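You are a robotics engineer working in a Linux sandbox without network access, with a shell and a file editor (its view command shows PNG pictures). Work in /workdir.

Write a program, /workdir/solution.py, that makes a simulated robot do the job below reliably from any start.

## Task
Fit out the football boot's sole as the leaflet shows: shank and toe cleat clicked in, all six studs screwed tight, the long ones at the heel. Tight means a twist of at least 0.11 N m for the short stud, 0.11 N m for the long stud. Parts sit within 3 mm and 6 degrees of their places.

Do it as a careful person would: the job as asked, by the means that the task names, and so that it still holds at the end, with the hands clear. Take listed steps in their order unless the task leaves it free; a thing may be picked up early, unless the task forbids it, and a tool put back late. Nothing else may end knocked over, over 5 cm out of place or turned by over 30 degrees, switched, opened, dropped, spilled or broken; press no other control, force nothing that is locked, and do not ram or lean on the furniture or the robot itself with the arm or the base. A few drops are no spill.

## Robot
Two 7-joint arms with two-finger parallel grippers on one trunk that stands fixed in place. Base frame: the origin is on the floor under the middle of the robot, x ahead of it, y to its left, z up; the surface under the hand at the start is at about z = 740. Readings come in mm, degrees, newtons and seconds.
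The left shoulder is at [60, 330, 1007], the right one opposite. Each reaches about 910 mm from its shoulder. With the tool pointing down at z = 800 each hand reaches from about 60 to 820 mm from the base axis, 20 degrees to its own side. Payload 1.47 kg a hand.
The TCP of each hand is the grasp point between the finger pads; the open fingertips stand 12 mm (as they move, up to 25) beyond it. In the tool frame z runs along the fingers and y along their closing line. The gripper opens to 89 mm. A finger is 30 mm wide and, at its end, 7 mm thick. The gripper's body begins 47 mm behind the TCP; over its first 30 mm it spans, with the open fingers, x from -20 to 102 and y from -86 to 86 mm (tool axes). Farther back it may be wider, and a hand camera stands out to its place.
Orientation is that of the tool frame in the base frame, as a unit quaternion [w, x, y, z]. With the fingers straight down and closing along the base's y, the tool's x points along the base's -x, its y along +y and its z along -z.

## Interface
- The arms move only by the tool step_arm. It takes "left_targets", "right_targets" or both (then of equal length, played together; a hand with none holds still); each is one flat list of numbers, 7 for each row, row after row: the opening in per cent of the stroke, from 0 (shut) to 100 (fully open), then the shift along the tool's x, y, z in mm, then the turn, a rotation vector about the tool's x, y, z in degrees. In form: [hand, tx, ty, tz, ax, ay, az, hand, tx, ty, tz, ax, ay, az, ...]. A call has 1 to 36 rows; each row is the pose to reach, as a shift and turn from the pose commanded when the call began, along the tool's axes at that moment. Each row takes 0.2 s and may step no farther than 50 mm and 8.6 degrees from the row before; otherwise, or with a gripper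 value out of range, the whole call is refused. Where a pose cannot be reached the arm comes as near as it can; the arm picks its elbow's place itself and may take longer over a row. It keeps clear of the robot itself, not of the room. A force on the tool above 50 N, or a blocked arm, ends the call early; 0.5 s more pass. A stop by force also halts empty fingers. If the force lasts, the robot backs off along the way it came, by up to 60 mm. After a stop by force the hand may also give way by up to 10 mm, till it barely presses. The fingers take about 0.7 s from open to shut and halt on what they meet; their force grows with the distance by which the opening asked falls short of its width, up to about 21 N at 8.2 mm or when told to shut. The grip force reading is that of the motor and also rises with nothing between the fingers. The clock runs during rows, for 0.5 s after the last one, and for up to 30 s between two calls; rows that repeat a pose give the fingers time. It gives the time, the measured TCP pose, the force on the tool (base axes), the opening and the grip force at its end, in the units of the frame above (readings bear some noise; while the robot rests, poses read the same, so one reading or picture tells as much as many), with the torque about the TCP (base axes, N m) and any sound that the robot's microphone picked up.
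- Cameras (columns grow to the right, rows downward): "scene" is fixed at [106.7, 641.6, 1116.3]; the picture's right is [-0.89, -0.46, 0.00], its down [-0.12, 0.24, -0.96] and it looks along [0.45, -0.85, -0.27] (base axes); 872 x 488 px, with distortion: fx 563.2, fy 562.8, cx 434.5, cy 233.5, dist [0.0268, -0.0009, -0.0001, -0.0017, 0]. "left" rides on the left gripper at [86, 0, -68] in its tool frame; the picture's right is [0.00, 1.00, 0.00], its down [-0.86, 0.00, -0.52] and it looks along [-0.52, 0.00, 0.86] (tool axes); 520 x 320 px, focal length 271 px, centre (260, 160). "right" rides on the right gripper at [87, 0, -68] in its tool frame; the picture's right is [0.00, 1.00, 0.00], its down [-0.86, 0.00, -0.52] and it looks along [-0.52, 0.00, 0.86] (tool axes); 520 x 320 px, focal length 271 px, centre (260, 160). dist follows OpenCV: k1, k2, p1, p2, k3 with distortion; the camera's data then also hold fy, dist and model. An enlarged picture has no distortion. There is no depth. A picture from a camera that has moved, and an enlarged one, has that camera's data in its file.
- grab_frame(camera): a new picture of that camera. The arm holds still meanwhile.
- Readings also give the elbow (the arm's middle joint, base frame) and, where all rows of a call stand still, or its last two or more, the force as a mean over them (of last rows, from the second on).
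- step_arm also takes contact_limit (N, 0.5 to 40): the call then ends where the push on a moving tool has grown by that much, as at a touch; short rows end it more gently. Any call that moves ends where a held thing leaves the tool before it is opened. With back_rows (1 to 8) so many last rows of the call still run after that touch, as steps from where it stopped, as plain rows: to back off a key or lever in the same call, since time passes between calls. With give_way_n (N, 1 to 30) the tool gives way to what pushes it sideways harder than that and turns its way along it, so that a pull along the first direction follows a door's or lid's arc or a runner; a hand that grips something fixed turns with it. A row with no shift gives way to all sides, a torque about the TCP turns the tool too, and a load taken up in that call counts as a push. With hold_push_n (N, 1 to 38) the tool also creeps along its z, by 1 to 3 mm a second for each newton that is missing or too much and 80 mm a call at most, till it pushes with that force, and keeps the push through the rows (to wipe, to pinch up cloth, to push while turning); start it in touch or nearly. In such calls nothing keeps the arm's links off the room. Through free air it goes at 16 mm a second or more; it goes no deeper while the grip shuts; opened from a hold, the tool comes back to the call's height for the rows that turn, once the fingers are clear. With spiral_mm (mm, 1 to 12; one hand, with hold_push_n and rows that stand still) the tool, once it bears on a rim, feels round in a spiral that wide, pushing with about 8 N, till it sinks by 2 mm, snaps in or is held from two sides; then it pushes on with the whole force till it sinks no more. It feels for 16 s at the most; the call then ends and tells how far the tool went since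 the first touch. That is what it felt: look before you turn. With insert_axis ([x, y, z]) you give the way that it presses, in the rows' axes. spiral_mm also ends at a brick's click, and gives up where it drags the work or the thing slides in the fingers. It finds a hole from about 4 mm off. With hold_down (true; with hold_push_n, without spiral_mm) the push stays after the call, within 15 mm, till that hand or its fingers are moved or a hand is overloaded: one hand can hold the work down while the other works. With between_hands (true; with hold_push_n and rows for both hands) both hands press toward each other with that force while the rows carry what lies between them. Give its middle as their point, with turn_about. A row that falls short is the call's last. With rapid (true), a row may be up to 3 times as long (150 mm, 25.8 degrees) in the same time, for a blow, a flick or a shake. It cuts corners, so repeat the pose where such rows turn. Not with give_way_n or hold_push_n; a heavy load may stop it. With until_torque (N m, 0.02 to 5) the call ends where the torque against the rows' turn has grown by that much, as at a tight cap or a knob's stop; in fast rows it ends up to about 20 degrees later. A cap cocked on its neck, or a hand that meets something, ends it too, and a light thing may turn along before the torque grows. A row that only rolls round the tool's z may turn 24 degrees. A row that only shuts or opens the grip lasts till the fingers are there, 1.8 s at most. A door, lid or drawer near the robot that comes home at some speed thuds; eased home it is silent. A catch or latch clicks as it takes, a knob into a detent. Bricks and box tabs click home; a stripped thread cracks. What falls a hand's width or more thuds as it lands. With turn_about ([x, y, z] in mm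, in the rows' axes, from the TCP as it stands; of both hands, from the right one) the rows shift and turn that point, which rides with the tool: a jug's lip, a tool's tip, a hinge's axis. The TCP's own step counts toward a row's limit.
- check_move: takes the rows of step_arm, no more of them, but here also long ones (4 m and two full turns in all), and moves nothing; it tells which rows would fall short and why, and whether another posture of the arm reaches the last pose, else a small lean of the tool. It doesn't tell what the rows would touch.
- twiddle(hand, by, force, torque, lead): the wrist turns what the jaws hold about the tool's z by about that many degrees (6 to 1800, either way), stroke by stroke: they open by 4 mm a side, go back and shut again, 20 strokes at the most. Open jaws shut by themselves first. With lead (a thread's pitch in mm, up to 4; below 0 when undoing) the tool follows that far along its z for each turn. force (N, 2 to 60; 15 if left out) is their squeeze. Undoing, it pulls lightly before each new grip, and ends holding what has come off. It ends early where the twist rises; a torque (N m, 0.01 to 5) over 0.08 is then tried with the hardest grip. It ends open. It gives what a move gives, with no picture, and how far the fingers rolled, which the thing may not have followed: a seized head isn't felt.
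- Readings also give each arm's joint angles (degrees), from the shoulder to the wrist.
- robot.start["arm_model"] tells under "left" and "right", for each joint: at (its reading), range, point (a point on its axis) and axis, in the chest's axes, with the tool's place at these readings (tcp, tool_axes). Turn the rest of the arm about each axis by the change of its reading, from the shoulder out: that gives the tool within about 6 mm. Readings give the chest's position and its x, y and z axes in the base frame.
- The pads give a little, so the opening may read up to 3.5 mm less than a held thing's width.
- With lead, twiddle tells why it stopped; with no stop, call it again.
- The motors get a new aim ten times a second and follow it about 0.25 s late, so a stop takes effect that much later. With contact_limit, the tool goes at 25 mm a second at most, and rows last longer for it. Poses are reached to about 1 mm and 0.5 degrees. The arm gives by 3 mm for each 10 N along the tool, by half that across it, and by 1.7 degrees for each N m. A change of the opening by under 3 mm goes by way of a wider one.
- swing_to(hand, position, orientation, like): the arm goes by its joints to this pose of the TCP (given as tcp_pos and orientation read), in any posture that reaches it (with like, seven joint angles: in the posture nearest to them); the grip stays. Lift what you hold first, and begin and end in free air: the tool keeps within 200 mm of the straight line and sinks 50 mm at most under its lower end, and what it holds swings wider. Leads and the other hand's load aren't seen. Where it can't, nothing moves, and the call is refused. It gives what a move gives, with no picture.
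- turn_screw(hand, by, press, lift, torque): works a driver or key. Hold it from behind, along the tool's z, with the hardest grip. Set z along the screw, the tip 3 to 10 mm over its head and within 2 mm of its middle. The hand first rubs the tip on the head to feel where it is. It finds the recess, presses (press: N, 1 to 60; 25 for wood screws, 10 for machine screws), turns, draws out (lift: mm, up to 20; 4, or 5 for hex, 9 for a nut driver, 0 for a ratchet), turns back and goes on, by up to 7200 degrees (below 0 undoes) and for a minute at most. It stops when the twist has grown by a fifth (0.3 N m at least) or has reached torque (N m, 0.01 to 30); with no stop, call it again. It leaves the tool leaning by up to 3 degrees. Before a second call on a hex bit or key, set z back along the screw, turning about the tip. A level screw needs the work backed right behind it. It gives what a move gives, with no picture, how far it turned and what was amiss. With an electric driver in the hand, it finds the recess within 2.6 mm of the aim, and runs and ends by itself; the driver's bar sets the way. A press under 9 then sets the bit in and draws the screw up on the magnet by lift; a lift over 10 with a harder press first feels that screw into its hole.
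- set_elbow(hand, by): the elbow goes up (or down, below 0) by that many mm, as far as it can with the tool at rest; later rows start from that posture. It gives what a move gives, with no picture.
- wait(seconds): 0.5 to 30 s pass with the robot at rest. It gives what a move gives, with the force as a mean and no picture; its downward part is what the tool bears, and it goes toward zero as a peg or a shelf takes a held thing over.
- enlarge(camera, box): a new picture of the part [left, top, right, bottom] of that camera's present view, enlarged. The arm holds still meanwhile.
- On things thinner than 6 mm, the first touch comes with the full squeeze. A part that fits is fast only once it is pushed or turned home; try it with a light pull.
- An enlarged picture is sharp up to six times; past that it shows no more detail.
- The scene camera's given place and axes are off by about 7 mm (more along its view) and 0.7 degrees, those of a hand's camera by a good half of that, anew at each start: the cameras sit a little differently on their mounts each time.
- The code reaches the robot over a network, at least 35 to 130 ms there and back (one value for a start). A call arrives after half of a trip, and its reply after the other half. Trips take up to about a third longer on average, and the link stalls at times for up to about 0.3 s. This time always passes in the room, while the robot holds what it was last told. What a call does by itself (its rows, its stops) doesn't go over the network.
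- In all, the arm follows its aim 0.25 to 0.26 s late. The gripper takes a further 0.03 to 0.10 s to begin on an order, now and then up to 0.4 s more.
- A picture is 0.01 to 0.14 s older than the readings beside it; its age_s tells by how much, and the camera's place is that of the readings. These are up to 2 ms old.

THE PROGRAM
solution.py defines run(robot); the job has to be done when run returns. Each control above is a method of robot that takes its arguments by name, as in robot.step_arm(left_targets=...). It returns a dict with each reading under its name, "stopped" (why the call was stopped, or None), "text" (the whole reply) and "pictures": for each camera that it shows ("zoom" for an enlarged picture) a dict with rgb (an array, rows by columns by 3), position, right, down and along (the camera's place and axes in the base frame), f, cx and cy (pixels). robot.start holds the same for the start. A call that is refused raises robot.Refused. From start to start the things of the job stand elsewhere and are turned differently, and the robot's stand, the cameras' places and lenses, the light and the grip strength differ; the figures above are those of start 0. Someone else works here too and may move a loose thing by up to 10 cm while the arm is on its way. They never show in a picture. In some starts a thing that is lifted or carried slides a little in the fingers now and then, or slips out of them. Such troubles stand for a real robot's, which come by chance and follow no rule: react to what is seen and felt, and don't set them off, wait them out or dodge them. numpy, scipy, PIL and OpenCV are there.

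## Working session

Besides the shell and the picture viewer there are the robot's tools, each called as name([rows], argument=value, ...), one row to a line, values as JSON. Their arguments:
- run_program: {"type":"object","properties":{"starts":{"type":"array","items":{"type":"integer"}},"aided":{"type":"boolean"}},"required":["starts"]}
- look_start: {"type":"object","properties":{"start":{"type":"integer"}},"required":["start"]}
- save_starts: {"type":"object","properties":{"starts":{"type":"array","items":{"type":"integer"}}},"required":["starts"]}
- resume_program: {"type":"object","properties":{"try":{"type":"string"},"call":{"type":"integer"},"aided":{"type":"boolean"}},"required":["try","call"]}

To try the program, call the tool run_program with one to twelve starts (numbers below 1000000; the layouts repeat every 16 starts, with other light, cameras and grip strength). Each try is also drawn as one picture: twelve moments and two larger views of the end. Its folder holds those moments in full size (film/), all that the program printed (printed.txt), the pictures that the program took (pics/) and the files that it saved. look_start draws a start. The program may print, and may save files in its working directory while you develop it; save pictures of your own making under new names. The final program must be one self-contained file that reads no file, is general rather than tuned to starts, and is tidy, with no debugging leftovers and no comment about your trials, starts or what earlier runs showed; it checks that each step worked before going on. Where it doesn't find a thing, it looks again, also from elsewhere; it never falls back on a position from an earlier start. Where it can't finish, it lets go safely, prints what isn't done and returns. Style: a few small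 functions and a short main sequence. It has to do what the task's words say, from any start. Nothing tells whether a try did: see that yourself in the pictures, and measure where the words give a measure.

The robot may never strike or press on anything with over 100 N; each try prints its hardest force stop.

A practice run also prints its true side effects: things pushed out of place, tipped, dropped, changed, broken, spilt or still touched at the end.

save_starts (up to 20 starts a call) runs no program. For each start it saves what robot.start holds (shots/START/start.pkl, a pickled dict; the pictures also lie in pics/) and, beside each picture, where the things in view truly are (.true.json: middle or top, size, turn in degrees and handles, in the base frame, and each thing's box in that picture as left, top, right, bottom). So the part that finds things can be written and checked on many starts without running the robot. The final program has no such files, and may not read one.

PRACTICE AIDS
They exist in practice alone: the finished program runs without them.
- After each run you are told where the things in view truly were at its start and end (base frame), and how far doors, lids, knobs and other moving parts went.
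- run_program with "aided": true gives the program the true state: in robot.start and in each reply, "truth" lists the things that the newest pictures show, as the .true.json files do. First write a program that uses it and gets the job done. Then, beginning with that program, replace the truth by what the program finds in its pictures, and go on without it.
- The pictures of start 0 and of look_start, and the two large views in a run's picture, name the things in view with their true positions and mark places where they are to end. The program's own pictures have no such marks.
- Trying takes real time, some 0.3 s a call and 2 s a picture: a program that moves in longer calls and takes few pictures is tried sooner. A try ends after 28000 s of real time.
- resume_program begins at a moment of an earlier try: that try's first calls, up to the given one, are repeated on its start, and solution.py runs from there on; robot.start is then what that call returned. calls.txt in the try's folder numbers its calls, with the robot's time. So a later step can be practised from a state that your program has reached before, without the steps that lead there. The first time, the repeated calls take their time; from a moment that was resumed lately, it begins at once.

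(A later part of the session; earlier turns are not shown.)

```bash
cd /workdir/dev; cat src/d_*.py src/e_*.py
```

```text
# ---------------------------------------------------------------- the arms

CRUISE = TABLE + 220
HOVER = 60
REACH = 649
GIVE = np.array([0.15, 0.15, 0.3])


def backed(tool, height):
    """The tool's pose raised by this height, without a shift along the line on which the fingers shut."""
    way = Z - tool[2, 1] * tool[:3, 1]
    return shift(way * height / way[2]) @ tool


def at_height(tool, z):
    return backed(tool, z - tool[2, 3])


class Arm:
    """One arm with its gripper and its camera."""

    def __init__(self, robot, side):
        self.robot, self.side, self.sign = robot, side, 1 if side == "left" else -1
        self.shoulder = np.array([60, 330 * self.sign, 1007])
        self.mount, self.table_tint, self.opening = CAMERA_MOUNT, None, STROKE
        self.parking = shift([486, 529 * self.sign, 1050]) @ pointing_down(205 * self.sign)
        self.other, self.last_grasp, self.missed, self.pops = None, None, [], []
        self.read(robot.start)

    def read(self, reply):
        """Takes in the readings. The tool's pose scatters round the pose that was aimed at."""
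        self.reply, self.gap = reply, reply[f"{self.side}_finger_gap"]
        self.tool = self.aimed = shift(reply[f"{self.side}_tcp_pos"])
        self.tool[:3, :3] = Rotation.from_quat(np.roll(reply[f"{self.side}_orientation"], -1)).as_matrix()
        if self.heard("pop"):
            self.pops.append(place(self.tool))
        return reply["stopped"]

    def call(self, control, **arguments):
        try:
            return getattr(self.robot, control)(**arguments)
        except self.robot.Refused as refusal:
            raise Failed(f"{control} was refused: {refusal}") from refusal

    def bearing(self, point):
        return heading(point - self.shoulder)

    def wrist(self, tool):
        """Where the forearm ends at this pose of the tool, from the shoulder."""
        point = place(tool) - 247 * tool[:3, 2] - self.shoulder
        across = point - (point @ tool[:3, 2]) * tool[:3, 2]
        return point - 76 * across / norm(across)

    def forearm(self, tool):
        """About how the forearm's axes stand at this pose, with the elbow up. Its x points to the wrist."""
        wrist = self.wrist(tool)
        droop = np.degrees(np.arccos(min((wrist @ wrist + 351 ** 2 - 298 ** 2) / (2 * 351 * norm(wrist)), 1))) + 13
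        return (turn(Z * heading(wrist)) @ turn(Y * (tilt_of(wrist) - 90 + droop)))[:3, :3]

    def wrist_angles(self, tool):
        """About how the last three joints stand at this pose."""
        x, y, z = tool[:3, :3].T
        hand = self.forearm(tool).T @ np.array([z, -y, x]).T
        return np.degrees([np.arctan2(-hand[1, 0], -hand[2, 0]), np.arccos(hand[0, 0]), np.arctan2(-hand[0, 1], hand[0, 2])])

    def clears(self, bodies, tool):
        """Whether the forearm, and the wrist's motor that stands out from it, keep off these bodies at this pose."""
        along, z = self.forearm(tool)[:, 0], tool[:3, 2]
        axle = np.cross(z, along) / norm(np.cross(z, along))
        wrist = place(tool) - 247 * z - 76 * np.cross(axle, z)
        points = [wrist, wrist + 70 * axle, wrist - 70 * axle, wrist - 100 * along, wrist - 200 * along]
        return all(outside(planes, np.array(points)).min() > 70 for planes in bodies)

    def strain(self, tool):
        """What it costs to hold this pose: more when stretched, folded, tilted, twisted or across; inf out of reach."""
        poses = [shift(Z * rise) @ tool for rise in (0, HOVER, max(CRUISE - tool[2, 3], HOVER))]
        wrists = np.array([self.wrist(pose) for pose in poses])
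        stretches, from_other = norm(wrists), norm((wrists[0] + self.shoulder - self.other.shoulder)[:2])
        if max(stretches[:2]) > REACH - 5 or min(stretches) < 150 or from_other < 290:
            return np.inf
        twists, bends, rolls = abs(np.array([self.wrist_angles(pose) for pose in poses[::2]])).T
        if twists.max() > 130 or bends.min() < 14 or rolls.max() > 160:
            return np.inf
        excess = [max(stretches) + 50 - REACH, 260 - min(stretches), twists.max() - 70, 28 - bends.min(),
                  rolls.max() - 100, rolls.max(), tilt_of(-tool[:3, 2]), -self.sign * tool[1, 3]]
        return ((np.maximum(excess, 0) / [15, 40, 25, 5, 25, 500, 15, 150]).sum()
                + 6 * sum(near(at_height(tool, pose[2, 3]), pose, 50, 15) for pose in self.missed))

    def within_reach(self, tool):
        """The pose, drawn in on the level if the arm would not reach it."""
        wrist = self.wrist(tool)
        return shift(-wrist * [1, 1, 0] * max(norm(wrist) + 5 - REACH, 0) * REACH / norm(wrist[:2]) ** 2) @ tool

    def path_to(self, goal, step):
        """Poses on the straight way to the goal, turning the way that the wrist's range allows."""
        (lean, yaw), (last_lean, last_yaw) = lean_and_yaw(self.aimed), lean_and_yaw(goal)
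        start, way, swing = place(self.aimed), place(goal) - place(self.aimed), wrapped(last_yaw - yaw)
        if abs(swing) > 20:
            (twist, _, roll), joints = self.wrist_angles(goal), self.sign * np.array(self.reply[f"{self.side}_joint angles"])
            allowed = twist + roll - joints[4] - joints[6] + self.bearing(place(goal)) - self.bearing(start)
            swing = allowed + wrapped(swing - allowed)
        count = int(max(norm(way) / step, (abs(swing) + norm(last_lean - lean)) / 8)) + 1
        return [shift(start + way * part) @ turn(lean + (last_lean - lean) * part) @ pointing_down(yaw + swing * part)
                for part in np.arange(1, count + 1) / count]

    def follow(self, poses, **options):
        """Plays these poses as one call, and tells why it stopped, if it did."""
        rows = [[100 * self.opening / STROKE, *place(step), *rotvec(step)] for step in inverse(self.aimed) @ poses]
        stopped = self.read(self.call("step_arm", **{f"{self.side}_targets": np.ravel(rows).tolist()}, **options))
        if not (stopped or options) and near(self.tool, poses[-1], 6, 3):
            self.aimed = poses[-1]
        return stopped

    def play(self, path):
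        """Follows a path of any length, and tells whether the arm got to its end."""
        path = [self.within_reach(pose) for pose in path]
        for start in range(0, len(path), 20):
            leg = path[start:start + 20]
            if self.follow(leg + leg[-1:]):
                raise Failed(f"the {self.side} arm was stopped: {self.reply['stopped']}")
            if not near(self.tool, leg[-1], 6, 3):
                self.follow([self.aimed] * 4)
                self.aimed = self.tool
                break
        return near(self.tool, path[-1], 6, 3)

    def go(self, goal, step=45):
        if not any(self.play(self.path_to(goal, step)) for _ in range(2)):
            self.missed.append(goal)
            raise Failed(f"the {self.side} arm fell short")

    def settle(self, goal):
        """Goes to the goal, and takes the mean of a few arrivals' scatter out of the aim."""
        self.go(goal, 20)
        for count in (1.2, 2.2, 3.2):
            error = np.r_[place(self.tool) - place(goal), rotvec(self.tool @ inverse(goal))]
            self.aimed = nudged(goal, error / count)
            self.go(goal)

    def feel(self, goal, force, step):
        """Creeps towards the goal, and tells whether something stopped it."""
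        return self.follow(self.path_to(goal, step) + [goal], contact_limit=force)

    def rise(self, height, step=45):
        if height > 2:
            self.go(backed(self.aimed, height), step)

    def travel(self, goal, opening):
        """Goes to the goal over the top of everything on the table, with the other arm out of the way."""
        if goal is not self.parking:
            self.other.park()
        far = not near(self.tool, goal, 20, 15)
        self.rise(far * (CRUISE - self.aimed[2, 3]))
        self.opening = min(opening, STROKE)
        if far and goal[2, 3] < CRUISE:
            self.go(at_height(goal, CRUISE))
        self.go(goal)

    @property
    def parked(self):
        return near(self.tool, self.parking, 20, 15)

    def park(self):
        """Takes the arm aside, into a posture with all joints far from their ends."""
        if self.parked:
            return
        with suppress(Failed):
            self.travel(self.parking, self.opening)
        if self.tool[2, 3] > CRUISE - 25:
            orientation = np.roll(Rotation.from_matrix(self.parking[:3, :3]).as_quat(), 1)
            with suppress(Failed):
                self.read(self.call("swing_to", hand=self.side, position=place(self.parking).tolist(),
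                                    orientation=orientation.tolist(), like=[-25, 0, 0, 100, 0, 80, 0]))

    def grip(self, opening):
        self.opening = min(opening, STROKE)
        self.follow([self.aimed] * 3)

    def holds_something(self):
        return self.opening == 0 and self.gap > 4

    def heard(self, sound):
        return bool(re.search(f"heard:.*{sound}", self.reply["text"]))

    def picture(self):
        return View(self.call("grab_frame", camera=self.side)["pictures"][self.side], self.tool, self.mount, self.gap)

    def close_up(self, points):
        """An enlarged picture of the room that these points span."""
        wide = View(self.robot.start["pictures"][self.side], self.tool, self.mount, self.gap)
        pixels = np.clip(wide.pixels(points), 0, wide.rgb.shape[1::-1])
        if np.ptp(pixels, axis=0).min() < 12:
            raise Failed("the place is out of the camera's view")
        reply = self.call("enlarge", camera=self.side, box=[round(float(edge)) for edge in (*pixels.min(0), *pixels.max(0))])
        return View(reply["pictures"]["zoom"], self.tool, self.mount, self.gap)

    def close_up_round(self, point, radius):
        return self.close_up(point + ring(max(radius, 30), 0) @ (self.tool @ self.mount)[:3, :3].T)

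    def aim(self, target, roll, distance, lean=0):
        """Brings the camera to this distance from the target, leaning outwards as far as it must to get there."""
        bearing = self.bearing(target)
        sight = place(CAMERA_MOUNT) + distance * apply(turn(Y * -27), Z)
        for angle in range(lean, 45, 4):
            tool = turn(Z * bearing) @ turn(Y * -angle) @ pointing_down(180 + self.sign * roll)
            tool = shift(target - apply(tool, sight)) @ tool
            tool[2, 3] = max(tool[2, 3], CRUISE)
            if 170 < norm(self.wrist(tool)) < REACH - 20:
                return self.travel(tool, STROKE)
        raise Failed("that view is out of reach")


# ---------------------------------------------------------------- finding the boot, and how the cameras sit

def brass_spots(view, level):
    """The middles, in pixels, of the brass patches that are the size of a post at this level."""
    light = view.light.mean(2)
    red, blue = np.moveaxis(view.tint - np.median(view.tint[light >= np.percentile(light, 85)], axis=0), -1, 0)
    brass = cv2.morphologyEx(((blue < -0.3) & (red > -0.05) & (red < 0.5)).astype(np.uint8), cv2.MORPH_CLOSE, np.ones((3, 3)))
    for contour in cv2.findContours(brass, cv2.RETR_EXTERNAL, cv2.CHAIN_APPROX_NONE)[0]:
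        moments = cv2.moments(cv2.convexHull(contour))
        if moments["m00"] > 12 and contour.min() > 0 and (contour < np.subtract(light.shape[::-1], 1)).all():
            middle = np.array([moments["m10"], moments["m01"]]) / moments["m00"]
            if 50 < (moments["m00"] + len(contour)) / view.pixels_per_mm(view.on_level(middle, level)) ** 2 < 280:
                yield middle


def match_posts(view):
    """The boot's rough pose, the posts seen and their pixels; None unless five or more show."""
    level = TABLE + POSTS[0, 2]
    pixels = np.array(list(brass_spots(view, level))).reshape(-1, 2)
    spots, matches = view.on_level(pixels, level), []
    for (toe, heel), (front, back) in itertools.product(itertools.permutations(spots, 2), (POSTS[[0, 5]], POSTS[[1, 4]])):
        if abs(norm(heel - toe) / norm(back - front) - 1) < 0.12:
            boot = shift((toe + heel) / 2) @ turn(Z * (heading(heel - toe) - heading(back - front))) @ shift(-(front + back) / 2)
            gaps = norm(apply(boot, POSTS)[:, None] - spots)
            seen = gaps.min(1) < 10
            if seen.sum() >= 5:
                matches.append((np.minimum(gaps.min(1), 10).sum(), boot, POSTS[seen], pixels[gaps.argmin(1)[seen]]))
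    return min(matches, key=first)[1:] if matches else None


def find_boot(arms):
    for (x, y), arm in itertools.product([(520, 0), (620, 0), (420, 0), (520, 200), (520, -200)], arms):
        with suppress(Failed):
            arm.aim(np.array([x, y, TABLE + SOLE]), -60, 300)
            match = match_posts(arm.picture())
            if match:
                return match[0]
    raise Failed("the boot was not found")


def sightings_of_posts(arm, boot):
    """Views of the posts from five sides, each with the posts and their pixels."""
    middle, sightings = apply(boot, POSTS[[0, 5]].mean(0)), []
    for roll, lean in ((-130, 0), (-70, 25), (0, 0), (50, 0), (110, 25), (25, 15), (-40, 10), (-100, 10)):
        with suppress(Failed):
            arm.aim(middle, roll, 200, lean)
            view = arm.close_up(apply(boot, box((-48, 48), (-48, 130), (SOLE,))))
            match = match_posts(view)
            if match:
                sightings.append((view, *match[1:]))
        if len(sightings) == 5:
            break
    if len(sightings) < 3:
        raise Failed(f"the {arm.side} camera could not be calibrated")
    return sightings


def calibrate(arms, rough):
    """Fits the boot's pose and both cameras' mounts to the posts, and returns the boot's pose."""
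    sightings = [sightings_of_posts(arm, rough) for arm in arms]
    spread = np.array([4, 4, 7, 0.4, 0.4, 0.4] * 2 + [50, 50, 0.12, 20])

    def boot_for(changes):
        return shift(changes[12:15]) @ rough @ turn(Z * changes[15])

    def misfits(changes):
        errors = [0.15 * changes / spread]
        for arm, seen, change in zip(arms, sightings, changes[:12].reshape(2, 6)):
            arm.mount = CAMERA_MOUNT @ shift(change[:3]) @ turn(change[3:])
            for view, posts, pixels in seen:
                view.mount, posts = arm.mount, apply(boot_for(changes), posts)
                errors.append((view.pixels(posts) - pixels).ravel() / view.pixels_per_mm(posts[0]))
        return np.concatenate(errors)

    best = least_squares(misfits, np.zeros(16), loss="soft_l1", f_scale=0.25).x
    if np.median(abs(misfits(best))) > 0.6:
        raise Failed("the views of the boot disagree")
    return boot_for(best)
```

```bash
cd /workdir/dev; cat src/f_*.py src/g_*.py
```

```text
# ---------------------------------------------------------------- what lies on the table

CELL = 4
ON_THE_LEVEL = np.diag([1, 1, 1, 4, 4, 4])[[0, 1, 5]]
ANY_WAY = np.diag([1, 1, 1, 4, 4, 4])
GOOD_MATCH, FAIR_MATCH = 0.42, 0.36


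@dataclass(eq=False)
class Part:
    kind: Kind
    pose: np.ndarray
    views: tuple = ()

    @property
    def corners(self):
        return apply(self.pose, self.kind.corners)

    @property
    def tilt(self):
        return tilt_of(self.pose[:3, 2])


class Bench:
    """The boot, the leaflet, the bare table and the parts, as last seen."""

    def __init__(self, boot):
        self.boot, self.level = boot, boot[2, 3]
        self.loose, self.fitted, self.tried_grasps = [], [], []
        self.landmarks = [np.array([[0, 0, 1, -self.level]]), faces(apply(boot, BOOT * [1, 1, 1.2]))]
        self.leaflet, self.rounds = [], itertools.count()
        self.cells = place(boot) + box(range(-360, 360, CELL), range(-500, 600, CELL), (0,)).reshape(720 // CELL, -1, 3)
        self.bare = np.zeros(self.cells.shape[:2], bool)
        self.supports = [(column(body)[:-1] @ inverse(boot), self.level + body[:, 2].max()) for body in SUPPORTS]

    def level_under(self, point):
        return [self.level, *[level for planes, level in self.supports if outside(planes, point) < 0]][-1]

    def levels_along(self, view, point, span):
        """The places on the camera's ray through this point where a part could rest."""
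        pixel = view.pixels(point)
        levels = {level for planes, level in self.supports if outside(planes, view.on_level(pixel, level + 8)) < span / 2}
        return [view.on_level(pixel, level + 8) - Z * 8 for level in {self.level, *levels} if abs(level + 8 - point[2]) < 40]

    def obstacles(self, part):
        """The planes of everything that the gripper must keep off when it handles this part, the nearest first."""
        others = [other for other in self.loose + self.fitted if other is not part]
        bodies = [np.array([[0, 0, 2, -2 * self.level]]), *self.leaflet,
                  *[column(body) @ inverse(self.boot) for body in FIXTURES],
                  *[column(other.corners, heading(other.pose[:3, 0])) for other in others]]
        return sorted(bodies, key=lambda planes: outside(planes, place(part.pose) - Z * 10))

    def is_bare(self, points):
        cells = (points - self.cells[0, 0])[..., :2] / CELL
        return map_coordinates(self.bare * 1.0, np.moveaxis(np.atleast_2d(cells), -1, 0), order=0)

    def tried_before(self, grasp):
        """What it costs to try a grasp like those that have not brought the present part home."""
        return 3 * sum(near(grasp, tried, 25, 14) for tried in self.tried_grasps)

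    def missing(self):
        """The kinds of which fewer have been found than the leaflet shows."""
        known = [part.kind for part in self.loose + self.fitted]
        return [kind for kind in KINDS if known.count(kind) < [step[0] for step in STEPS].count(kind)]

    def loose_ones(self, kind):
        return [part for part in self.loose if part.kind is kind]

    def note(self, part):
        self.loose = [other for other in self.loose if norm(place(other.pose) - place(part.pose)) > 12] + [part]

    def find_leaflet(self):
        """Puts the leaflet where the bare table behind the boot ends along a line of its width."""
        strip = box((-16, -6, 10, 30), range(-200, 201, 20), (0,))
        places = place(self.boot) + box(range(80, 280, CELL), range(-260, 340, 10), (0,))
        found = []
        for yaw in range(-14, 15, 2):
            scores = self.is_bare(places[:, None] + apply(turn(Z * yaw), strip)) @ -np.sign(strip[:, 0])
            found.append((scores.max() * 2 / len(strip), shift(places[scores.argmax()]) @ turn(Z * yaw)))
        score, pose = max(found, key=first)
        self.leaflet = [faces(apply(pose, LEAFLET))] if score > 0.4 else []
        self.landmarks += self.leaflet

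    def open_spots(self, arms, point):
        """A few roomy places on the table, not too far from the point, that are easy to reach."""
        room = cv2.distanceTransform(np.pad(self.bare, 1).astype(np.uint8), cv2.DIST_L2, 5)[1:-1, 1:-1] * CELL
        cells, room = self.cells[::5, ::5].reshape(-1, 3), room[::5, ::5].ravel()
        for part in self.loose:
            room = np.minimum(room, norm(cells - place(part.pose)) - part.kind.radius)
        reaches = np.array([norm((cells - arm.shoulder)[:, :2]) for arm in arms])
        excess = [75 - room, norm(cells - point), 130 - outside(self.supports[-1][0], cells),
                  reaches.max(0) - 620, abs(reaches.min(0) - 440) - 120]
        costs = np.where(room < 30, np.inf, [8, 0.25, 3, 0.5, 3] @ np.maximum(excess, 0))
        spots = []
        while len(spots) < 4 and costs.min() < np.inf:
            spots.append(cells[costs.argmin()])
            costs[norm(cells - spots[-1]) < 130] = np.inf
        return spots


def colour_match(view, colours, part):
    """The share of the part's outline that has its colour, or lacks it where a stripe or a hole should show."""
    facing = apply(inverse(part.pose), place(view.camera))[2] > 10
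    marks = view.silhouette([apply(part.pose, mark) for mark in part.kind.marks if facing])
    whole = view.silhouette([part.corners])
    unhidden = whole & ~view.silhouette(view.fingers)
    return (colours[part.kind.colour] != marks)[unhidden].sum() / max(unhidden.sum(), 0.45 * whole.sum(), 1)


def identify(bench, arm, kinds, point, span, earlier=()):
    """The part of one of these kinds that a close look shows within span of the point, or None.

    Earlier views of that part help to tell which way up it lies.
    """
    view = arm.close_up_round(point, max(kind.radius for kind in kinds) + span * 0.7)
    colours, found = view.colours(arm.table_tint), []
    for kind, spot in itertools.product(kinds, bench.levels_along(view, point, span)):
        height = spot[2] - bench.level
        for tilt in kind.tilts:
            period = 360 if tilt % 180 else kind.period
            poses = [kind.resting(spot, yaw, tilt) for yaw in np.arange(0, period, 85 / kind.radius)]
            score, pose = best_fit(kind.solid, poses, view, grid(span), ANY_WAY if height > SOLE / 2 else ON_THE_LEVEL)
            colour = colour_match(view, colours, Part(kind, pose))
            if (score > GOOD_MATCH and colour > 0.7 and abs(bench.level_under(place(pose)) - spot[2]) < 1
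                    and all(norm(place(pose) - place(other.pose)) > 8 for other in bench.fitted)):
                scores = {other: best_fit(kind.solid, [pose], other, grid(3), ON_THE_LEVEL)[0] for other in earlier}
                part = Part(kind, pose, (view, *[other for other in earlier[:2] if scores[other] > FAIR_MATCH]))
                # A stud on its head passes for an upright one more easily than the other way round.
                bias = 0.07 if kind.screws and tilt == 180 else -0.04 * (tilt > 0)
                found.append((np.mean([score, *scores.values()]) + 0.25 * colour - 0.015 * height + bias, part))
    return max(found, key=first)[1] if found else None


def scan(bench, arm, least=0.45):
    """Takes a wide picture, notes the bare table in it and looks closely at whatever may be a missing part."""
    view = arm.picture()
    hidden = view.silhouette([*view.fingers, apply(bench.boot, BOOT)])
    stands = view.silhouette([apply(bench.boot, body) for body in (STAND, RACK)])
    if arm.table_tint is None:
        around = view.silhouette([apply(bench.boot, box((-130, 110), (-120, 300), (0,)))])
        arm.table_tint = np.median(view.tint[around & ~hidden & ~stands], axis=0)
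    colours = view.colours(arm.table_tint)
    table = cv2.morphologyEx(colours.pop("table").astype(np.uint8), cv2.MORPH_OPEN, np.ones((7, 7))) > 0
    bench.bare |= view.sample((table & ~hidden & ~stands).astype(np.uint8), bench.cells) > 0
    sole = view.silhouette([apply(bench.boot, BOOT[1::2])]) & ~view.silhouette(view.fingers)
    posts = view.silhouette([apply(bench.boot, prism(6, -3, 4) + post) for post in POSTS])
    clear = share(hidden & ~sole | posts, 9) < 0.01
    grounded = share((table | stands) & ~hidden | sole, 51) > 0.35
    vivid = {name: share(colours[name], 11) for name in ("orange", "red", "blue")}
    for column, row in view.knots(clear & grounded & (share(sum(colours.values()) > 0, 11) > 0.6), least):
        known = view.silhouette([part.corners for part in bench.loose + bench.fitted])
        hues = [name for name, shares in vivid.items() if shares[row, column] > 0.15]
        kinds = [kind for kind in bench.missing() if (kind.colour in hues if hues else kind.colour not in vivid)]
        point = view.on_level([column, row], bench.level + 8 + SOLE * sole[row, column])
        if kinds and share(known, 7)[row, column] < 0.01 and view.pixels_per_mm(point) > 0.5:
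            part = identify(bench, arm, kinds, point, round(max(kind.radius for kind in kinds) / 2 + 11))
            if part:
                bench.note(part)


def viewpoints(bench, arms):
    """Arm, target and wrist roll of a round of views that cover the table; no two rounds are alike."""
    number = next(bench.rounds)
    spread, twist = 1 + 0.6 * (0.618 * number % 1), 75 * np.sin(2 * number)
    return [(arm, place(bench.boot) + [x * spread, 40 + arm.sign * y * spread, 0], np.clip(roll + twist, -130, 130))
            for arm in arms for x, y, roll in ((90, 0, 50), (90, 250, 0), (-110, 250, -60), (-120, 0, -120))]


def survey(bench, arms):
    for arm, target, roll in viewpoints(bench, arms):
        with suppress(Failed):
            arm.aim(target, roll, 340)
            scan(bench, arm)
    bench.find_leaflet()


def hunt(bench, arms, kind, last_seen):
    """Looks round, from where a part was last seen outwards, and tells whether one of this kind is then known."""
    below = np.array([*last_seen[:2], bench.level])
    views = [(0.45, (min(arms, key=lambda arm: norm(below - arm.shoulder) - 200 * arm.other.parked), below, 0))]
    for least in (0.45, 0.38, 0.32, 0.32):
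        views += [(least, view) for view in sorted(viewpoints(bench, arms), key=lambda view: norm(view[1] - below))]
    for least, (arm, target, roll) in views:
        with suppress(Failed):
            arm.aim(target, roll, 340)
            scan(bench, arm, least)
        if bench.loose_ones(kind):
            return True
    return False

# ---------------------------------------------------------------- choosing how to move a part

PITCHES = (0, -10, 10, -20, 20, -30, 30, -39, 39)


@dataclass
class Move:
    """An arm takes a part at the tool pose grasp, and puts it at the pose target."""
    arm: Arm
    part: Part
    grasp: np.ndarray
    width: float
    opening: float
    target: np.ndarray
    cost: float

    @property
    def held(self):
        return inverse(self.grasp) @ self.part.pose

    @property
    def release(self):
        return self.target @ inverse(self.held)


def room_round(planes, tool, points):
    """How far these points of the tool stay from a convex body."""
    return (planes @ tool @ points).max(0).min()


def crowding(obstacles, tool, width, opening):
    """What it costs to have the gripper this near to things as it shuts or opens; inf if it would touch them."""
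    points, room = gripper_skin(round(width), round(opening)), np.inf
    for planes in obstacles:
        room = min(room, room_round(planes, tool, points))
        if room < 1.2:
            return np.inf
    return max(4 - room, 0)


def square_frames(part):
    """Poses at the part's middle whose y axes are the lines along which fingers shut squarely on it."""
    if part.tilt < 20:
        return [part.pose @ turn(Z * yaw) for yaw in range(0, 360, part.kind.period)]
    middle = np.array([*part.pose[:2, 3], max(part.pose[2, 3], part.corners[:, 2].min() + 7.5)])
    return [shift(middle) @ turn(Z * (heading(part.pose[:3, 0]) + yaw)) for yaw in (90, 270)]


def any_frames(part):
    """The same, and others that turn the part in the fingers, lean farther or sideways, or take it by one end."""
    for yaw in range(0, 360, 15):
        if part.kind.screws or yaw % 90 in (0, 15, 75):
            frame = square_frames(part)[0] @ turn(Z * yaw)
            end = apply(inverse(frame), part.corners)[:, 0].max() - 14
            for along, roll, pitch in itertools.product((0, -end, end) if end > 5 else (0,), (0, -8, 8, -16, 16), (0, -15, 15)):
                yield frame @ shift(X * along) @ turn(X * roll) @ turn(Y * pitch)


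def grasps(bench, arms, part, frames):
    """Cost, arm, tool pose and width of the ways to shut the fingers on the part, cheapest first."""
    options = []
    for frame, pitch, arm in itertools.product(frames, PITCHES, arms):
        across = apply(inverse(frame), part.corners)[:, 1]
        width = np.ptp(across)
        middle = frame @ turn(Y * (180 + pitch)) @ shift([0, across.min() + width / 2, -fingertip(width)])
        cost = (arm.strain(middle) + abs(frame[2, 1]) * 10 + norm(place(frame) - place(part.pose)) / 8
                + 0.5 * (not near(arm.tool, middle, 120, 15)) + bench.tried_before(middle))
        if cost < np.inf:
            options += [(cost + abs(aside) / 8 + abs(depth - 3.5) / 6 + 1.5 * (depth < 3), arm, middle @ shift([aside, 0, depth]), width)
                        for aside in (0, -4, 4, -8, 8, -11, 11) for depth in (2, 3, 4.5, 6, 7.5)]
    return sorted(options, key=first)


def best_move(bench, arms, part, frames, targets, surcharge=lambda target: 0):
    """The cheapest way to take the part and put it at one of the targets, or None."""
    obstacles, best, least, tries = bench.obstacles(part), None, np.inf, 0
    for cost, arm, grasp, width in grasps(bench, arms, part, frames):
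        if cost > least or tries > 40:
            break
        if crowding(obstacles, grasp, width, width + 7) == np.inf or not arm.clears(bench.landmarks, grasp):
            continue
        extra, opening = min((crowding(obstacles, grasp, width, width + margin) + 8 / margin, width + margin) for margin in (14, 7))
        tries += bool(best)
        tools = [target @ inverse(part.pose) @ grasp for target in targets]
        for total, index in sorted((cost + extra + arm.strain(tool), index) for index, tool in enumerate(tools)):
            if total >= least:
                break
            total += crowding(obstacles, tools[index], width, width + 5)
            if total < least and arm.clears(bench.landmarks, tools[index]) and total + surcharge(index) < least:
                least = total + surcharge(index)
                best = Move(arm, part, grasp, width, opening, targets[index], least)
    return best


def direct_move(bench, arms, part, goal):
    """A move straight to the part's place on the sole, or None. The bridge is held aside, to clear the shank's end."""
    if part.tilt < 60:
        frames = [frame @ shift(X * along) for frame in square_frames(part) for along in ((-7, 7) if part.kind is BRIDGE else (0,))]
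        turns = range(0, 360, 30 if part.kind.screws else 180)
        return best_move(bench, arms, part, frames, [goal @ turn(Z * yaw) for yaw in turns])


def relay_move(bench, arms, part, goal, frames, tilt, drop=0):
    """A move to an open spot, where the part is let go at this tilt and this far over the table; or None."""
    kind, side = part.kind, 1 if part.pose[2, 1] > 0 else -1
    targets = [kind.resting(spot + Z * drop, yaw, side * tilt)
               for spot in bench.open_spots(arms, place(part.pose)) for yaw in range(0, 360, 30)]

    @lru_cache
    def cost_from_there(index):
        if tilt > (60 if kind.screws else 20):
            return 0
        onward = direct_move(bench, arms, Part(kind, targets[index]), goal)
        return onward.cost if onward else 30

    return best_move(bench, arms, part, frames, targets, cost_from_there)


def raising_move(bench, arms, part, goal):
    """A move that brings a fallen part nearer to upright, or None."""
    if part.tilt > 60:
        tilt = 112 if part.tilt > 130 else 85 if part.tilt > 110 else part.kind.safe_tilt
        moves = (relay_move(bench, arms, part, goal, square_frames(part), tilt, drop) for drop in (0, 6, 12))
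        return next(filter(None, moves), None)


def clearing_move(bench, arms, part, goal):
    """A move out of a tight place with whatever grip can be had there, or None."""
    return relay_move(bench, arms, part, goal, any_frames(part), part.tilt)


def pressing_poses(part, way):
    """Sets of tool poses that put an edge of the shut fingertips on the part's top; on a stud, at its back if they can."""
    top = np.array([*part.pose[:2, 3], part.corners[:, 2].max()])
    tools = [turn(Z * yaw) @ turn(Y * (180 + pitch)) @ turn(X * roll)
             for yaw, pitch, roll in box(range(0, 360, 15), range(-40, 41, 10), range(-48, 49, 8))]
    edges = [apply(tool, [*-np.sign(tool[2, :2].round(3)) * (15, 7), fingertip(0)]) for tool in tools]
    end = 0.6 * part.kind.radius * part.pose[:3, 0]
    for offset in (-0.2 * way, -0.1 * way, 0) if part.kind.screws else (0, end, -end):
        yield [shift(top + offset - edge) @ tool for tool, edge in zip(tools, edges)]


def ways_out(bench, part):
    """The shifts by which the part can slide over the bare table, those that end with the most room first."""
    obstacles, outline = [planes for planes in bench.obstacles(part) if len(planes) > 1], apply(part.pose, part.kind.solid.points)

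    def rooms_after(way):
        return np.array([outside(planes, outline + way).min() for planes in obstacles])

    least = np.minimum(rooms_after(0), 0) - 1
    ways = [way for way in ring(40, 0, sides=16) if bench.is_bare(place(part.pose) + 1.5 * way)
            and all((rooms_after(way * step / 10) > least).all() for step in range(1, 11))]
    return sorted(ways, key=lambda way: -rooms_after(way).min())


def dragging_move(bench, arms, part, goal):
    """A move that drags the part into the open under the shut fingertips, or None."""
    obstacles = bench.obstacles(part)

    def clear(tool):
        return all(crowding(obstacles, backed(tool, rise), 0, 0) < 2 for rise in (0, HOVER, 2 * HOVER))

    def cost(arm, tool):
        return arm.strain(tool) + bench.tried_before(tool) if arm.clears(bench.landmarks, tool) else np.inf

    for way in ways_out(bench, part):
        for tools in pressing_poses(part, way):
            moves = [Move(arm, part, tool, 0, 0, shift(way) @ part.pose, cost(arm, tool) + cost(arm, shift(way) @ tool))
                     for tool in tools if clear(tool) and clear(shift(way) @ tool) for arm in arms]
            if any(move.cost < np.inf for move in moves):
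                return min(moves, key=lambda move: move.cost)
    return None
```

```bash
cd /workdir/dev; cat src/h_*.py; cat dev_suffix.py; cat x_force.py; cat sm.py; cat lg.sh; ls ../runs | tail -30
```

```text
# ---------------------------------------------------------------- handling the parts

ATTEMPTS = 16


def plan(bench, arms, kind, goal):
    """The cheapest move that brings a part of this kind to the goal, or else nearer to that. The sole is cleared first."""
    parts = [part for part in bench.loose_ones(kind) if part.pose[2, 3] > bench.level + SOLE] or bench.loose_ones(kind)
    for planner in (direct_move, raising_move, clearing_move, dragging_move):
        moves = list(filter(None, (planner(bench, arms, part, goal) for part in parts)))
        if moves:
            return min(moves, key=lambda move: move.cost)
    bench.loose = [part for part in bench.loose if part.kind is not kind]
    raise Failed(f"the fingers cannot get at the {kind.name}")


def look_for(bench, arm, expected):
    """Notes how the expected part lies now, looking from other sides if need be."""
    for roll in (None, 0, 90, -90):
        with suppress(Failed):
            if roll is not None:
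                arm.aim(place(expected.pose), roll, 200)
            part = identify(bench, arm, [expected.kind], place(expected.pose), 15, expected.views)
            if part:
                bench.note(part)
                return part
    raise Failed(f"the {expected.kind.name} is not where it was expected")


def approach(bench, arms, kind, goal):
    """Brings a hand over a part, and returns a move that rests on a fresh look, if possible from where it begins."""
    move = plan(bench, arms, kind, goal)
    for looks in range(1, 6):
        arm, hover = move.arm, backed(move.grasp, HOVER)
        arm.travel(hover, move.opening)
        bench.loose.remove(move.part)
        part = look_for(bench, arm, move.part)
        move = plan(bench, arms, kind, goal)
        if move.part is part and (looks > 3 or move.arm is arm and near(hover, backed(move.grasp, HOVER), 20, 15)):
            return move
    raise Failed(f"the looks at the {kind.name} disagree")


def pick_up(bench, move):
    """Takes the part and lifts it, gently at first in case it is fast."""
    arm = move.arm
    arm.travel(backed(move.grasp, HOVER), move.opening)
    arm.settle(backed(move.grasp, 24))
    bench.loose.remove(move.part)
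    bench.tried_grasps.append(move.grasp)
    if arm.feel(move.grasp, 4, 3):
        raise Failed(f"the fingers met something over the {move.part.kind.name}")
    arm.aimed = move.grasp
    arm.grip(0)
    arm.last_grasp = move.grasp = move.grasp @ shift(place(inverse(move.grasp) @ arm.tool) * [1, 0, 1])
    narrowest = min(move.width, np.ptp(move.part.kind.corners[:, 1]))
    if not narrowest - 3.5 < arm.gap < move.width + 3.5 or arm.feel(backed(arm.aimed, 12), 15, 3):
        arm.grip(move.opening)
        raise Failed(f"the {move.part.kind.name} did not come up")
    arm.rise(HOVER - 12, 15)


def carry(bench, move):
    """Takes the held part to just over its target, no higher than things on the way require, so that it cannot fall far."""
    arm, goal, obstacles = move.arm, shift(Z * 22) @ move.release, bench.obstacles(move.part)
    corners = apply(move.held, move.part.kind.corners)
    points = np.hstack([gripper_skin(round(move.width), round(move.width)), np.c_[corners, np.ones(len(corners))].T])

    def lowest_clear(tool):
        poses = (at_height(tool, z) for z in np.arange(bench.level + 85, CRUISE, 15))
        return next((pose[2, 3] for pose in poses if arm.clears(bench.landmarks, pose)
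                     and all(room_round(planes, pose, points) > 35 for planes in obstacles)), CRUISE)

    path = [arm.aimed, *arm.path_to(goal, 15)]
    rows = np.arange(len(path))
    heights = ([lowest_clear(tool) for tool in path] - 30 * abs(rows - rows[:, None])).max(1)
    arm.go(at_height(path[0], heights[0]))
    if arm.play(list(map(at_height, path, heights))):
        arm.go(goal)
    else:
        arm.travel(goal, 0)


def pose_in_hand(move):
    """How the part sits in the fingers now: it may have slid, tipped or rolled between the pads."""
    arm, kind = move.arm, move.part.kind
    if not arm.holds_something():
        raise Failed(f"the {kind.name} slipped out")
    rolled = turn(Z * 30 * (kind.screws and abs(arm.gap - move.width) > 1.6))
    pose, (x, y, z) = arm.tool @ move.held @ rolled, arm.tool[:3, :3].T
    view = arm.close_up_round(place(pose), kind.radius + 12)
    poses = [nudged(pose, np.r_[z * depth, y * pitch]) for depth in range(-9, 10, 3) for pitch in range(-24, 25, 8)]
    freedoms = np.array([np.r_[x, 0, 0, 0], np.r_[z, 0, 0, 0], np.r_[0, 0, 0, 4 * y]])
    score, seen = best_fit(kind.solid, poses, view, np.arange(-12, 13)[:, None] * x, freedoms)
    across = norm(view.pixels(place(seen)) - view.pixels(place(pose))) / view.pixels_per_mm(place(pose))
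    slid = across > 2.2 or norm(rotvec(seen @ inverse(pose))) > (8 if kind.screws else 4)
    return inverse(arm.tool) @ seen @ inverse(rolled) if score > FAIR_MATCH and slid else move.held


def lower(arm, tool, force):
    """Creeps down to this pose of the tool, or a little past it, until something bears."""
    arm.settle(shift(Z * 12) @ tool)
    arm.feel(shift(Z * -8) @ tool, force, 1)


def let_go(arm):
    """Eases off, so that no push flicks the part away, then opens a little and lifts clear."""
    for _ in range(2):
        force = arm.reply[f"{arm.side}_force"] @ arm.tool[:3, :3]
        if norm(force) > 5:
            arm.follow([arm.aimed @ shift(0.8 * force * GIVE)] * 2)
    arm.grip(arm.gap + 4)
    arm.rise(HOVER, 15)


def put_down(arm, tool):
    lower(arm, tool, 3)
    let_go(arm)


def lay_aside(bench, move):
    pick_up(bench, move)
    carry(bench, move)
    put_down(move.arm, move.release)


def drag(bench, move):
    """Presses lightly on the part with the shut fingertips, and draws it along the table."""
    arm = move.arm
    arm.travel(backed(move.grasp, HOVER), 0)
    bench.loose.remove(move.part)
    bench.tried_grasps.append(move.grasp)
    lower(arm, move.grasp, 3)
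    arm.feel(shift(place(move.release) - place(move.grasp) - Z) @ arm.aimed, 15, 3)
    arm.rise(HOVER, 15)


def put_in(bench, move):
    """Sets the held part on the sole, and feels it into place unless it has plainly gone home."""
    arm, kind = move.arm, move.part.kind
    tool = move.target @ inverse(pose_in_hand(move))
    cost = arm.strain(tool) + crowding(bench.obstacles(move.part), shift(Z) @ tool, move.width, move.width + 5)
    if cost == np.inf and not near(tool, move.release, 3, 4):
        raise Failed(f"the {kind.name} has moved too far in the fingers")
    lower(arm, tool, 10 if kind.clicks else 6)
    home = arm.heard("snap") if kind.clicks else not kind.screws and arm.tool[2, 3] < tool[2, 3] + 2.5
    if not home and arm.holds_something():
        arm.follow([arm.aimed] * 3, hold_push_n=14 if kind.clicks else 10, spiral_mm=4, insert_axis=(-arm.tool[2, :3]).tolist())
        home = not kind.clicks or arm.heard("snap") or arm.tool[2, 3] < tool[2, 3] + 0.5
    let_go(arm)
    if not home:
        raise Failed(f"the {kind.name} did not go in")


def on_the_sole(arm, kind, *places):
    """The part that a close look shows at one of these poses, or None."""
    view = arm.close_up_round(place(places[0]), kind.radius + 10)
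    for pose in places:
        poses = [pose @ turn(Z * yaw) for yaw in (range(0, 60, 8) if kind.screws else (-4, 0, 4))]
        score, seen = best_fit(kind.solid, poses, view, grid(6), ON_THE_LEVEL)
        if score > GOOD_MATCH and norm(place(seen) - place(pose)) < 1.6:
            return Part(kind, shift(place(pose) - place(seen)) @ seen)


def bring(bench, arms, kind, goal):
    """Moves a part once. Returns it if it is then at the goal, and None if it was left on the table to be taken anew."""
    move = approach(bench, arms, kind, goal)
    if norm(place(move.target) - place(goal)) > 1:
        (lay_aside if move.width else drag)(bench, move)
        look_for(bench, move.arm, Part(kind, move.target))
        return None
    pick_up(bench, move)
    carry(bench, move)
    put_in(bench, move)
    part = on_the_sole(move.arm, kind, goal)
    if not part:
        raise Failed(f"the {kind.name} does not sit in its place")
    return part


def tighten(arms, stud, home):
    """Screws a stud down, and tells whether it came to withstand the torque."""
    def grasp_at(yaw, turned=0):
        # Any higher and the fingers ride up the stud's cone; any lower and they sweep against the shank.
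        thread_left = np.clip(thread - turned * PITCH / 360, 0, 2.3)
        return shift(place(home) + Z * (thread_left - 0.3 + fingertip(17))) @ pointing_down(yaw)

    thread = stud.pose[2, 3] - home[2, 3]
    grasps_round = [(arm, grasp_at(heading(stud.pose[:3, 0]) + yaw)) for arm in arms for yaw in range(0, 360, 60)]
    arm, tool = min(grasps_round, key=lambda grasp: grasp[0].strain(grasp[1]) + 3 * grasp[0].parked)
    arm.travel(backed(tool, HOVER), 26)
    turned = stops = 0
    for _ in range(6):
        arm.settle(tool)
        stopped = arm.read(arm.call("twiddle", hand=arm.side, by=540, lead=PITCH, torque=TIGHT))
        if stopped and "rose to the torque" not in stopped:
            arm.grip(32)
            raise Failed(f"the fingers lost the {stud.kind.name}")
        turned, stops = turned + arm.reply["fingers rolled"], stops + 1 if stopped else 0
        tool = grasp_at(lean_and_yaw(arm.tool)[1], turned)
        if stops > (turned < LEAST_TURN):
            break
    arm.rise(HOVER, 15)
    if stops and turned < LEAST_TURN and not on_the_sole(arm, stud.kind, home):
        raise Failed(f"the {stud.kind.name} jammed before it was down")
    if stops:
        stud.pose = shift(place(home)) @ turn(Z * lean_and_yaw(tool)[1])
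    return stops > 0


def stand_back(arms):
    """Puts back what a hand still holds and takes both arms aside. Returns where the work was broken off."""
    arm = min(arms, key=lambda arm: arm.parked)
    if arm.holds_something():
        arm.park()
        with suppress(Failed):
            arm.travel(shift(Z * 22) @ arm.last_grasp, 0)
            put_down(arm, arm.last_grasp)
    broken_off = place(arm.tool)
    for arm in arms:
        arm.park()
    return broken_off


def already_there(bench, arms, kind, home, goal):
    """The part if a look shows it in its place after all. One that is askew there, or has to click, is noted as loose."""
    arm = min(arms, key=lambda arm: norm(place(goal) - arm.shoulder))
    with suppress(Failed):
        arm.aim(place(goal), 0, 170)
        part = on_the_sole(arm, kind, goal, home)
        if part and not kind.clicks:
            return Part(kind, shift(place(home) - place(part.pose)) @ part.pose)
        part = part or identify(bench, arm, [kind], place(goal), 12)
        if part:
            bench.note(part)
    return None


def do_step(bench, arms, kind, spot, yaw):
    """Fits one part and returns it, looking and trying anew after each mishap."""
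    home = bench.boot @ shift(spot + Z * kind.grip_height) @ turn(Z * yaw)
    goal = shift(Z * (STUD_SET - STUD_HOME) * kind.screws) @ home
    part, last_seen, bench.tried_grasps = None, place(goal), []
    for _ in range(ATTEMPTS):
        if not part and kind in bench.missing() and not hunt(bench, arms, kind, last_seen):
            raise Failed(f"no {kind.name} was found")
        try:
            part = part or bring(bench, arms, kind, goal)
            if part and (not kind.screws or tighten(arms, part, home)):
                return part
            if part:
                bench.note(part)
            part = None
        except Failed as trouble:
            print(f"Trying again: {trouble}.")
            last_seen = stand_back(arms)
            part = already_there(bench, arms, kind, home, goal)
    raise Failed(f"the {kind.name} could not be fitted")


def popped_out(bench, arms):
    """The steps to do again because their parts were heard to pop out during a later one."""
    clicked = [part for part in bench.fitted if part.kind.clicks]
    popped = {min(clicked, key=lambda part: norm(place(part.pose) - spot)) for arm in arms for spot in arm.pops}
    popped.discard(bench.fitted[-1])
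    for arm in arms:
        arm.pops.clear()
    for part in popped:
        bench.fitted.remove(part)
        bench.note(part)
    return [step for step in STEPS if step[0] in [part.kind for part in popped]]


def run(robot):
    arms = left, right = Arm(robot, "left"), Arm(robot, "right")
    left.other, right.other = right, left
    to_do = STEPS
    try:
        bench = Bench(calibrate(arms, find_boot(arms)))
        survey(bench, arms)
        while to_do:
            bench.fitted.append(do_step(bench, arms, *to_do[0]))
            to_do = popped_out(bench, arms) + to_do[1:]
    except Failed as trouble:
        print(f"Stopped, as {trouble}. Not done: {', '.join(kind.name for kind, *_ in to_do)}.")
    stand_back(arms)


# ======== dev only
import pickle, time, json, traceback, os
np.set_printoptions(precision=1, suppress=True, linewidth=200)
LOG = open('log.txt', 'w'); ST = dict(n=0, truth=[], clock=0, pic=None, t0=time.time(), views={})
def L(*a): print(f"[{ST['n']} {ST['clock']:.0f}s]", *a, file=LOG, flush=True)
def pp(p): return f"{place(p)} y{heading(p[:3,0]):.0f} t{tilt_of(p[:3,2]):.0f}"
def tr(kind, point):
    T = [t for t in ST['truth'] if kind.name in t['name']]
    if not T: return ''
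    t = min(T, key=lambda t: norm(np.array(t['centre']) - point))
    return f"| true {t['centre']} y{t['yaw']:.0f} t{t['tilt']:.0f}"
_call = Arm.call
def call(self, control, **k):
    ST['n'] += 1
    try: r = _call(self, control, **k)
    except Failed as e: L('REFUSED', str(e)[:300]); raise
    ST['clock'] = r.get('clock', ST['clock'])
    if r.get('pictures'): ST['truth'] = r.get('truth', [])
    extra = [l[:230] for l in r['text'].split('\n') if control not in ('enlarge', 'grab_frame', 'set_elbow') and not l.startswith(('left_', 'right_', 'clock', 'chest', 'left joints', 'right joints', 'stops so'))]
    if extra: L('   ', self.side, control, {a: b for a, b in k.items() if 'targets' not in a and a != 'insert_axis'}, r[self.side + '_tcp_pos'], 'F', r[self.side + '_force'], 'gap', r[self.side + '_finger_gap'], extra)
    return r
Arm.call = call
_cu = Arm.close_up
def keep(v, arm):
    v.n = ST['n']; ST['pic'] = v
    cv2.imwrite(f'v{v.n}.png', v.rgb[..., ::-1])
    pickle.dump(dict(f=v.focal, cx=v.centre[0], cy=v.centre[1], tool=v.tool, mount=v.mount, gap=arm.gap, side=arm.side, truth=ST['truth'], tint=arm.table_tint), open(f'v{v.n}.pkl', 'wb'))
    return v
Arm.close_up = lambda self, points: keep(_cu(self, points), self)
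_pic = Arm.picture
Arm.picture = lambda self: keep(_pic(self), self)
_bf = best_fit
def best_fit(*a):
    r = _bf(*a); ST.setdefault('fits', []).append(r); return r
def wrap(name, after):
    f = globals()[name]
    def g(*a, **k):
        ST['fits'] = []; t = time.process_time()
        try: r = f(*a, **k)
        except Failed as e:
            if not hasattr(e, 'told'): L(name, 'FAILED:', e)
            e.told = 1; raise
        try: after(r, time.process_time() - t, *a, **k)
        except Exception: traceback.print_exc(file=LOG)
        return r
    globals()[name] = g
def rec(tag, **k): pickle.dump(k, open(f"{tag}{ST['n']}.pkl", 'wb'))
def a_cal(r, t, arms, rough): L('boot', pp(r), [(place(inverse(CAMERA_MOUNT) @ a.mount), rotvec(inverse(CAMERA_MOUNT) @ a.mount)) for a in arms]); rec('boot', boot=r)
def a_id(r, t, bench, arm, kinds, point, span, earlier=()):
    if r: r.score = [f[0] for f in ST["fits"] if f[1] is r.pose][0]
    L('  identify', [k.name for k in kinds] if not r else '', point, f'-> {r.kind.name} {r.score:.2f}/{len(earlier)} {pp(r.pose)} {tr(r.kind, place(r.pose))}' if r else f"-> none best {max([f[0] for f in ST['fits']] or [0]):.2f} {tr(kinds[0], point)}", f'{t:.0f}s')
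    rec('id', kinds=[k.name for k in kinds], point=point, span=span, found=r and (r.kind.name, r.pose, r.score))
def a_plan(m, t, bench, arms, kind, goal):
    tl = m.target @ inverse(m.held); h = place(m.held)
    L(f'  plan {kind.name} at {pp(m.part.pose)} {m.arm.side} cost {m.cost:.1f} tilt {tilt_of(-m.grasp[:3,2]):.0f}->{tilt_of(-tl[:3,2]):.0f} roll {m.arm.wrist_angles(m.grasp).round()}->{m.arm.wrist_angles(tl).round()} side {-h[0]:.0f} depth {fingertip(m.width)-h[2]:.1f} w {m.width:.1f}/{m.opening:.0f} to {pp(m.target)} {t:.0f}s')
def a_hand(r, t, move):
    arm, kind, held = move.arm, move.part.kind, move.held
    s, seen = ST['fits'][-1]; d = inverse(arm.tool) @ seen
    L(f"  in hand {kind.name} score {s:.2f} slide {place(d) - place(held)} pitch {rotvec(d @ inverse(held))[1]:.1f} gap {arm.gap} used {not np.allclose(r, held)} expected {pp(arm.tool @ held)} {tr(kind, place(seen))}")
    rec('hand', kind=kind.name, held=held, seen=d); ST['tool'] = move.target @ inverse(r)
def a_sole(r, t, arm, kind, *places):
    s, seen = ST['fits'][-1]; pose = places[len(ST['fits']) - 1]
    L(f"  on sole {kind.name} {bool(r)} score {s:.2f} off {place(seen) - place(pose)} yaw {rotvec(seen @ inverse(pose))[2]:.1f} {tr(kind, place(seen))}"); rec('sole', kind=kind.name, pose=pose, seen=seen)
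def a_survey(r, t, bench, arms):
    L('survey missing', [k.name for k in bench.missing()], 'leaflet', bool(bench.leaflet)); cv2.imwrite('bare.png', bench.bare.astype(np.uint8) * 255)
wrap('calibrate', a_cal); wrap('identify', a_id); wrap('plan', a_plan); wrap('pose_in_hand', a_hand); wrap('on_the_sole', a_sole); wrap('survey', a_survey)
wrap('lower', lambda r, t, arm, tool, force: L(f'  lowered, off {place(arm.tool) - place(tool)}'))
for _n in ('carry', 'put_in', 'put_down', 'tighten', 'approach', 'drag'): wrap(_n, lambda *a: None)
wrap('pick_up', lambda r, t, bench, move: L(f'  picked gap {move.arm.gap} of {move.width:.1f}'))
wrap('hunt', lambda r, t, *a: L('  hunt', r))
wrap('do_step', lambda r, t, bench, arms, kind, spot, yaw: L('DONE', kind.name, f"real {time.time() - ST['t0']:.0f}"))

_travel = Arm.travel
def travel(self, goal, opening):
    try: _travel(self, goal, opening)
    finally: print(ST['n'], self.side, place(self.tool), 'tilt %.0f' % tilt_of(-self.tool[:3, 2]), np.round(self.reply[self.side + '_joint angles']), np.round(self.reply[self.side + '_elbow']), file=JL, flush=True)
JL = open('joints.txt', 'w'); Arm.travel = travel


FORCED = set()
_plan2, _drag2 = plan, drag
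def plan(bench, arms, kind, goal):
    if kind in (BRIDGE, SHORT_STUD, LONG_STUD) and kind.name not in FORCED:
        parts = [p for p in bench.loose_ones(kind) if p.pose[2, 3] < bench.level + 14]
        if parts:
            part = min(parts, key=lambda p: abs(p.pose[1, 3] - bench.boot[1, 3]))
            move = dragging_move(bench, arms, part, goal)
            if move:
                L('  forced drag', kind.name, pp(part.pose), move.arm.side); return move
    return _plan2(bench, arms, kind, goal)
def drag(bench, move):
    FORCED.add(move.part.kind.name); _drag2(bench, move)
import sys,re,glob,numpy as np
# compact summary of runs: python3 sm.py 013 [starts]
for d in sorted(glob.glob(f'/workdir/runs/{sys.argv[1]}_start*'),key=lambda d:int(d.split('start')[-1])):
    s=d.split('start')[-1]
    if sys.argv[2:] and s not in sys.argv[2:]: continue
    L=open(d+'/log.txt').read().split('\n'); out=[]; done=0
    for l in L:
        n=l[1:].split(' ')[0]
        if 'DONE' in l: done+=1
        elif 'FAILED' in l and 'do_step' not in l: out.append(f"{n} {l.split('] ',1)[1][:130]}")
        elif 'in hand' in l and ('used True' in l or float(re.search(r'score (\S+)',l)[1])<0.38): out.append(f"{n} "+re.sub(r'\s+',' ',l.split('in hand')[1]).replace('.0,',',')[:170])
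        elif 'on sole' in l and ('False' in l): out.append(f"{n} {l.split('] ',1)[1][:130].strip()}")
        elif 'leant' in l or 'reach' in l or 'REFUSED' in l: out.append(f"{n} {l[-150:]}")
        elif 'survey missing' in l and '[] leaflet True' not in l: out.append(l[:120])
        elif 'spiral' in l:
            m=re.search(r'first touch: (\[.*?\])',l); w=np.array(eval(m[1])) if m else np.zeros(3)
            if np.abs(w).max()>2.2 or 'sank' not in l: out.append(f"{n} spiral {w} {l[l.find('hand):')+6:][:70]}")
        elif "stopped" in l and 'step_arm' in l and 'changed by as much' not in l: out.append(f"{n} {l[l.find('stopped'):][:150]}")
        elif 'heard' in l and 'snap' not in l: out.append(f"{n} {l[l.find('heard'):][:40]}")
    print(f'== {s}: done {done}/11, {L[-2:][0][:14]}'); 
    for o in out[:14]: print('   ',o)
    if len(out)>14: print('    ...',len(out))
#!/bin/bash
# lg.sh run start from to
awk -v a=$3 -v b=$4 '{n=substr($1,2)+0; if(n>=a&&n<=b) print}' /workdir/runs/$1_start$2/log.txt | sed -e "s/the force on the tool changed by as much as was asked.*got/CONTACT/; s/stopped in row//; s/the commanded pose is now the measured one//; s/'hand': '[a-z]*', //; s/, 'lead': 0.8, 'torque': 0.15//; s/step_arm//; s/\.0,/,/g; s/\.0\]/]/g; s/  */ /g; s/the twist at the wrist rose to the torque asked for/TORQUE/; s/it sank and bears again, or is held from two sides/SANK/; s/the [a-z]* tool went since the first touch://; s/'hold_push_n': 10, 'spiral_mm': 4/spiral/" | cut -c1-${5:-230}
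020_start127
021_start13
021_start3
022_start12
022_start13
022_start3
023_start128
023_start129
023_start130
023_start131
023_start132
023_start133
023_start134
023_start135
023_start137
023_start140
023_start141
023_start142
024_start125
024_start126
024_start129
024_start131
024_start136
024_start138
024_start139
024_start140
024_start142
024_start143
024_start148
024_start150
```

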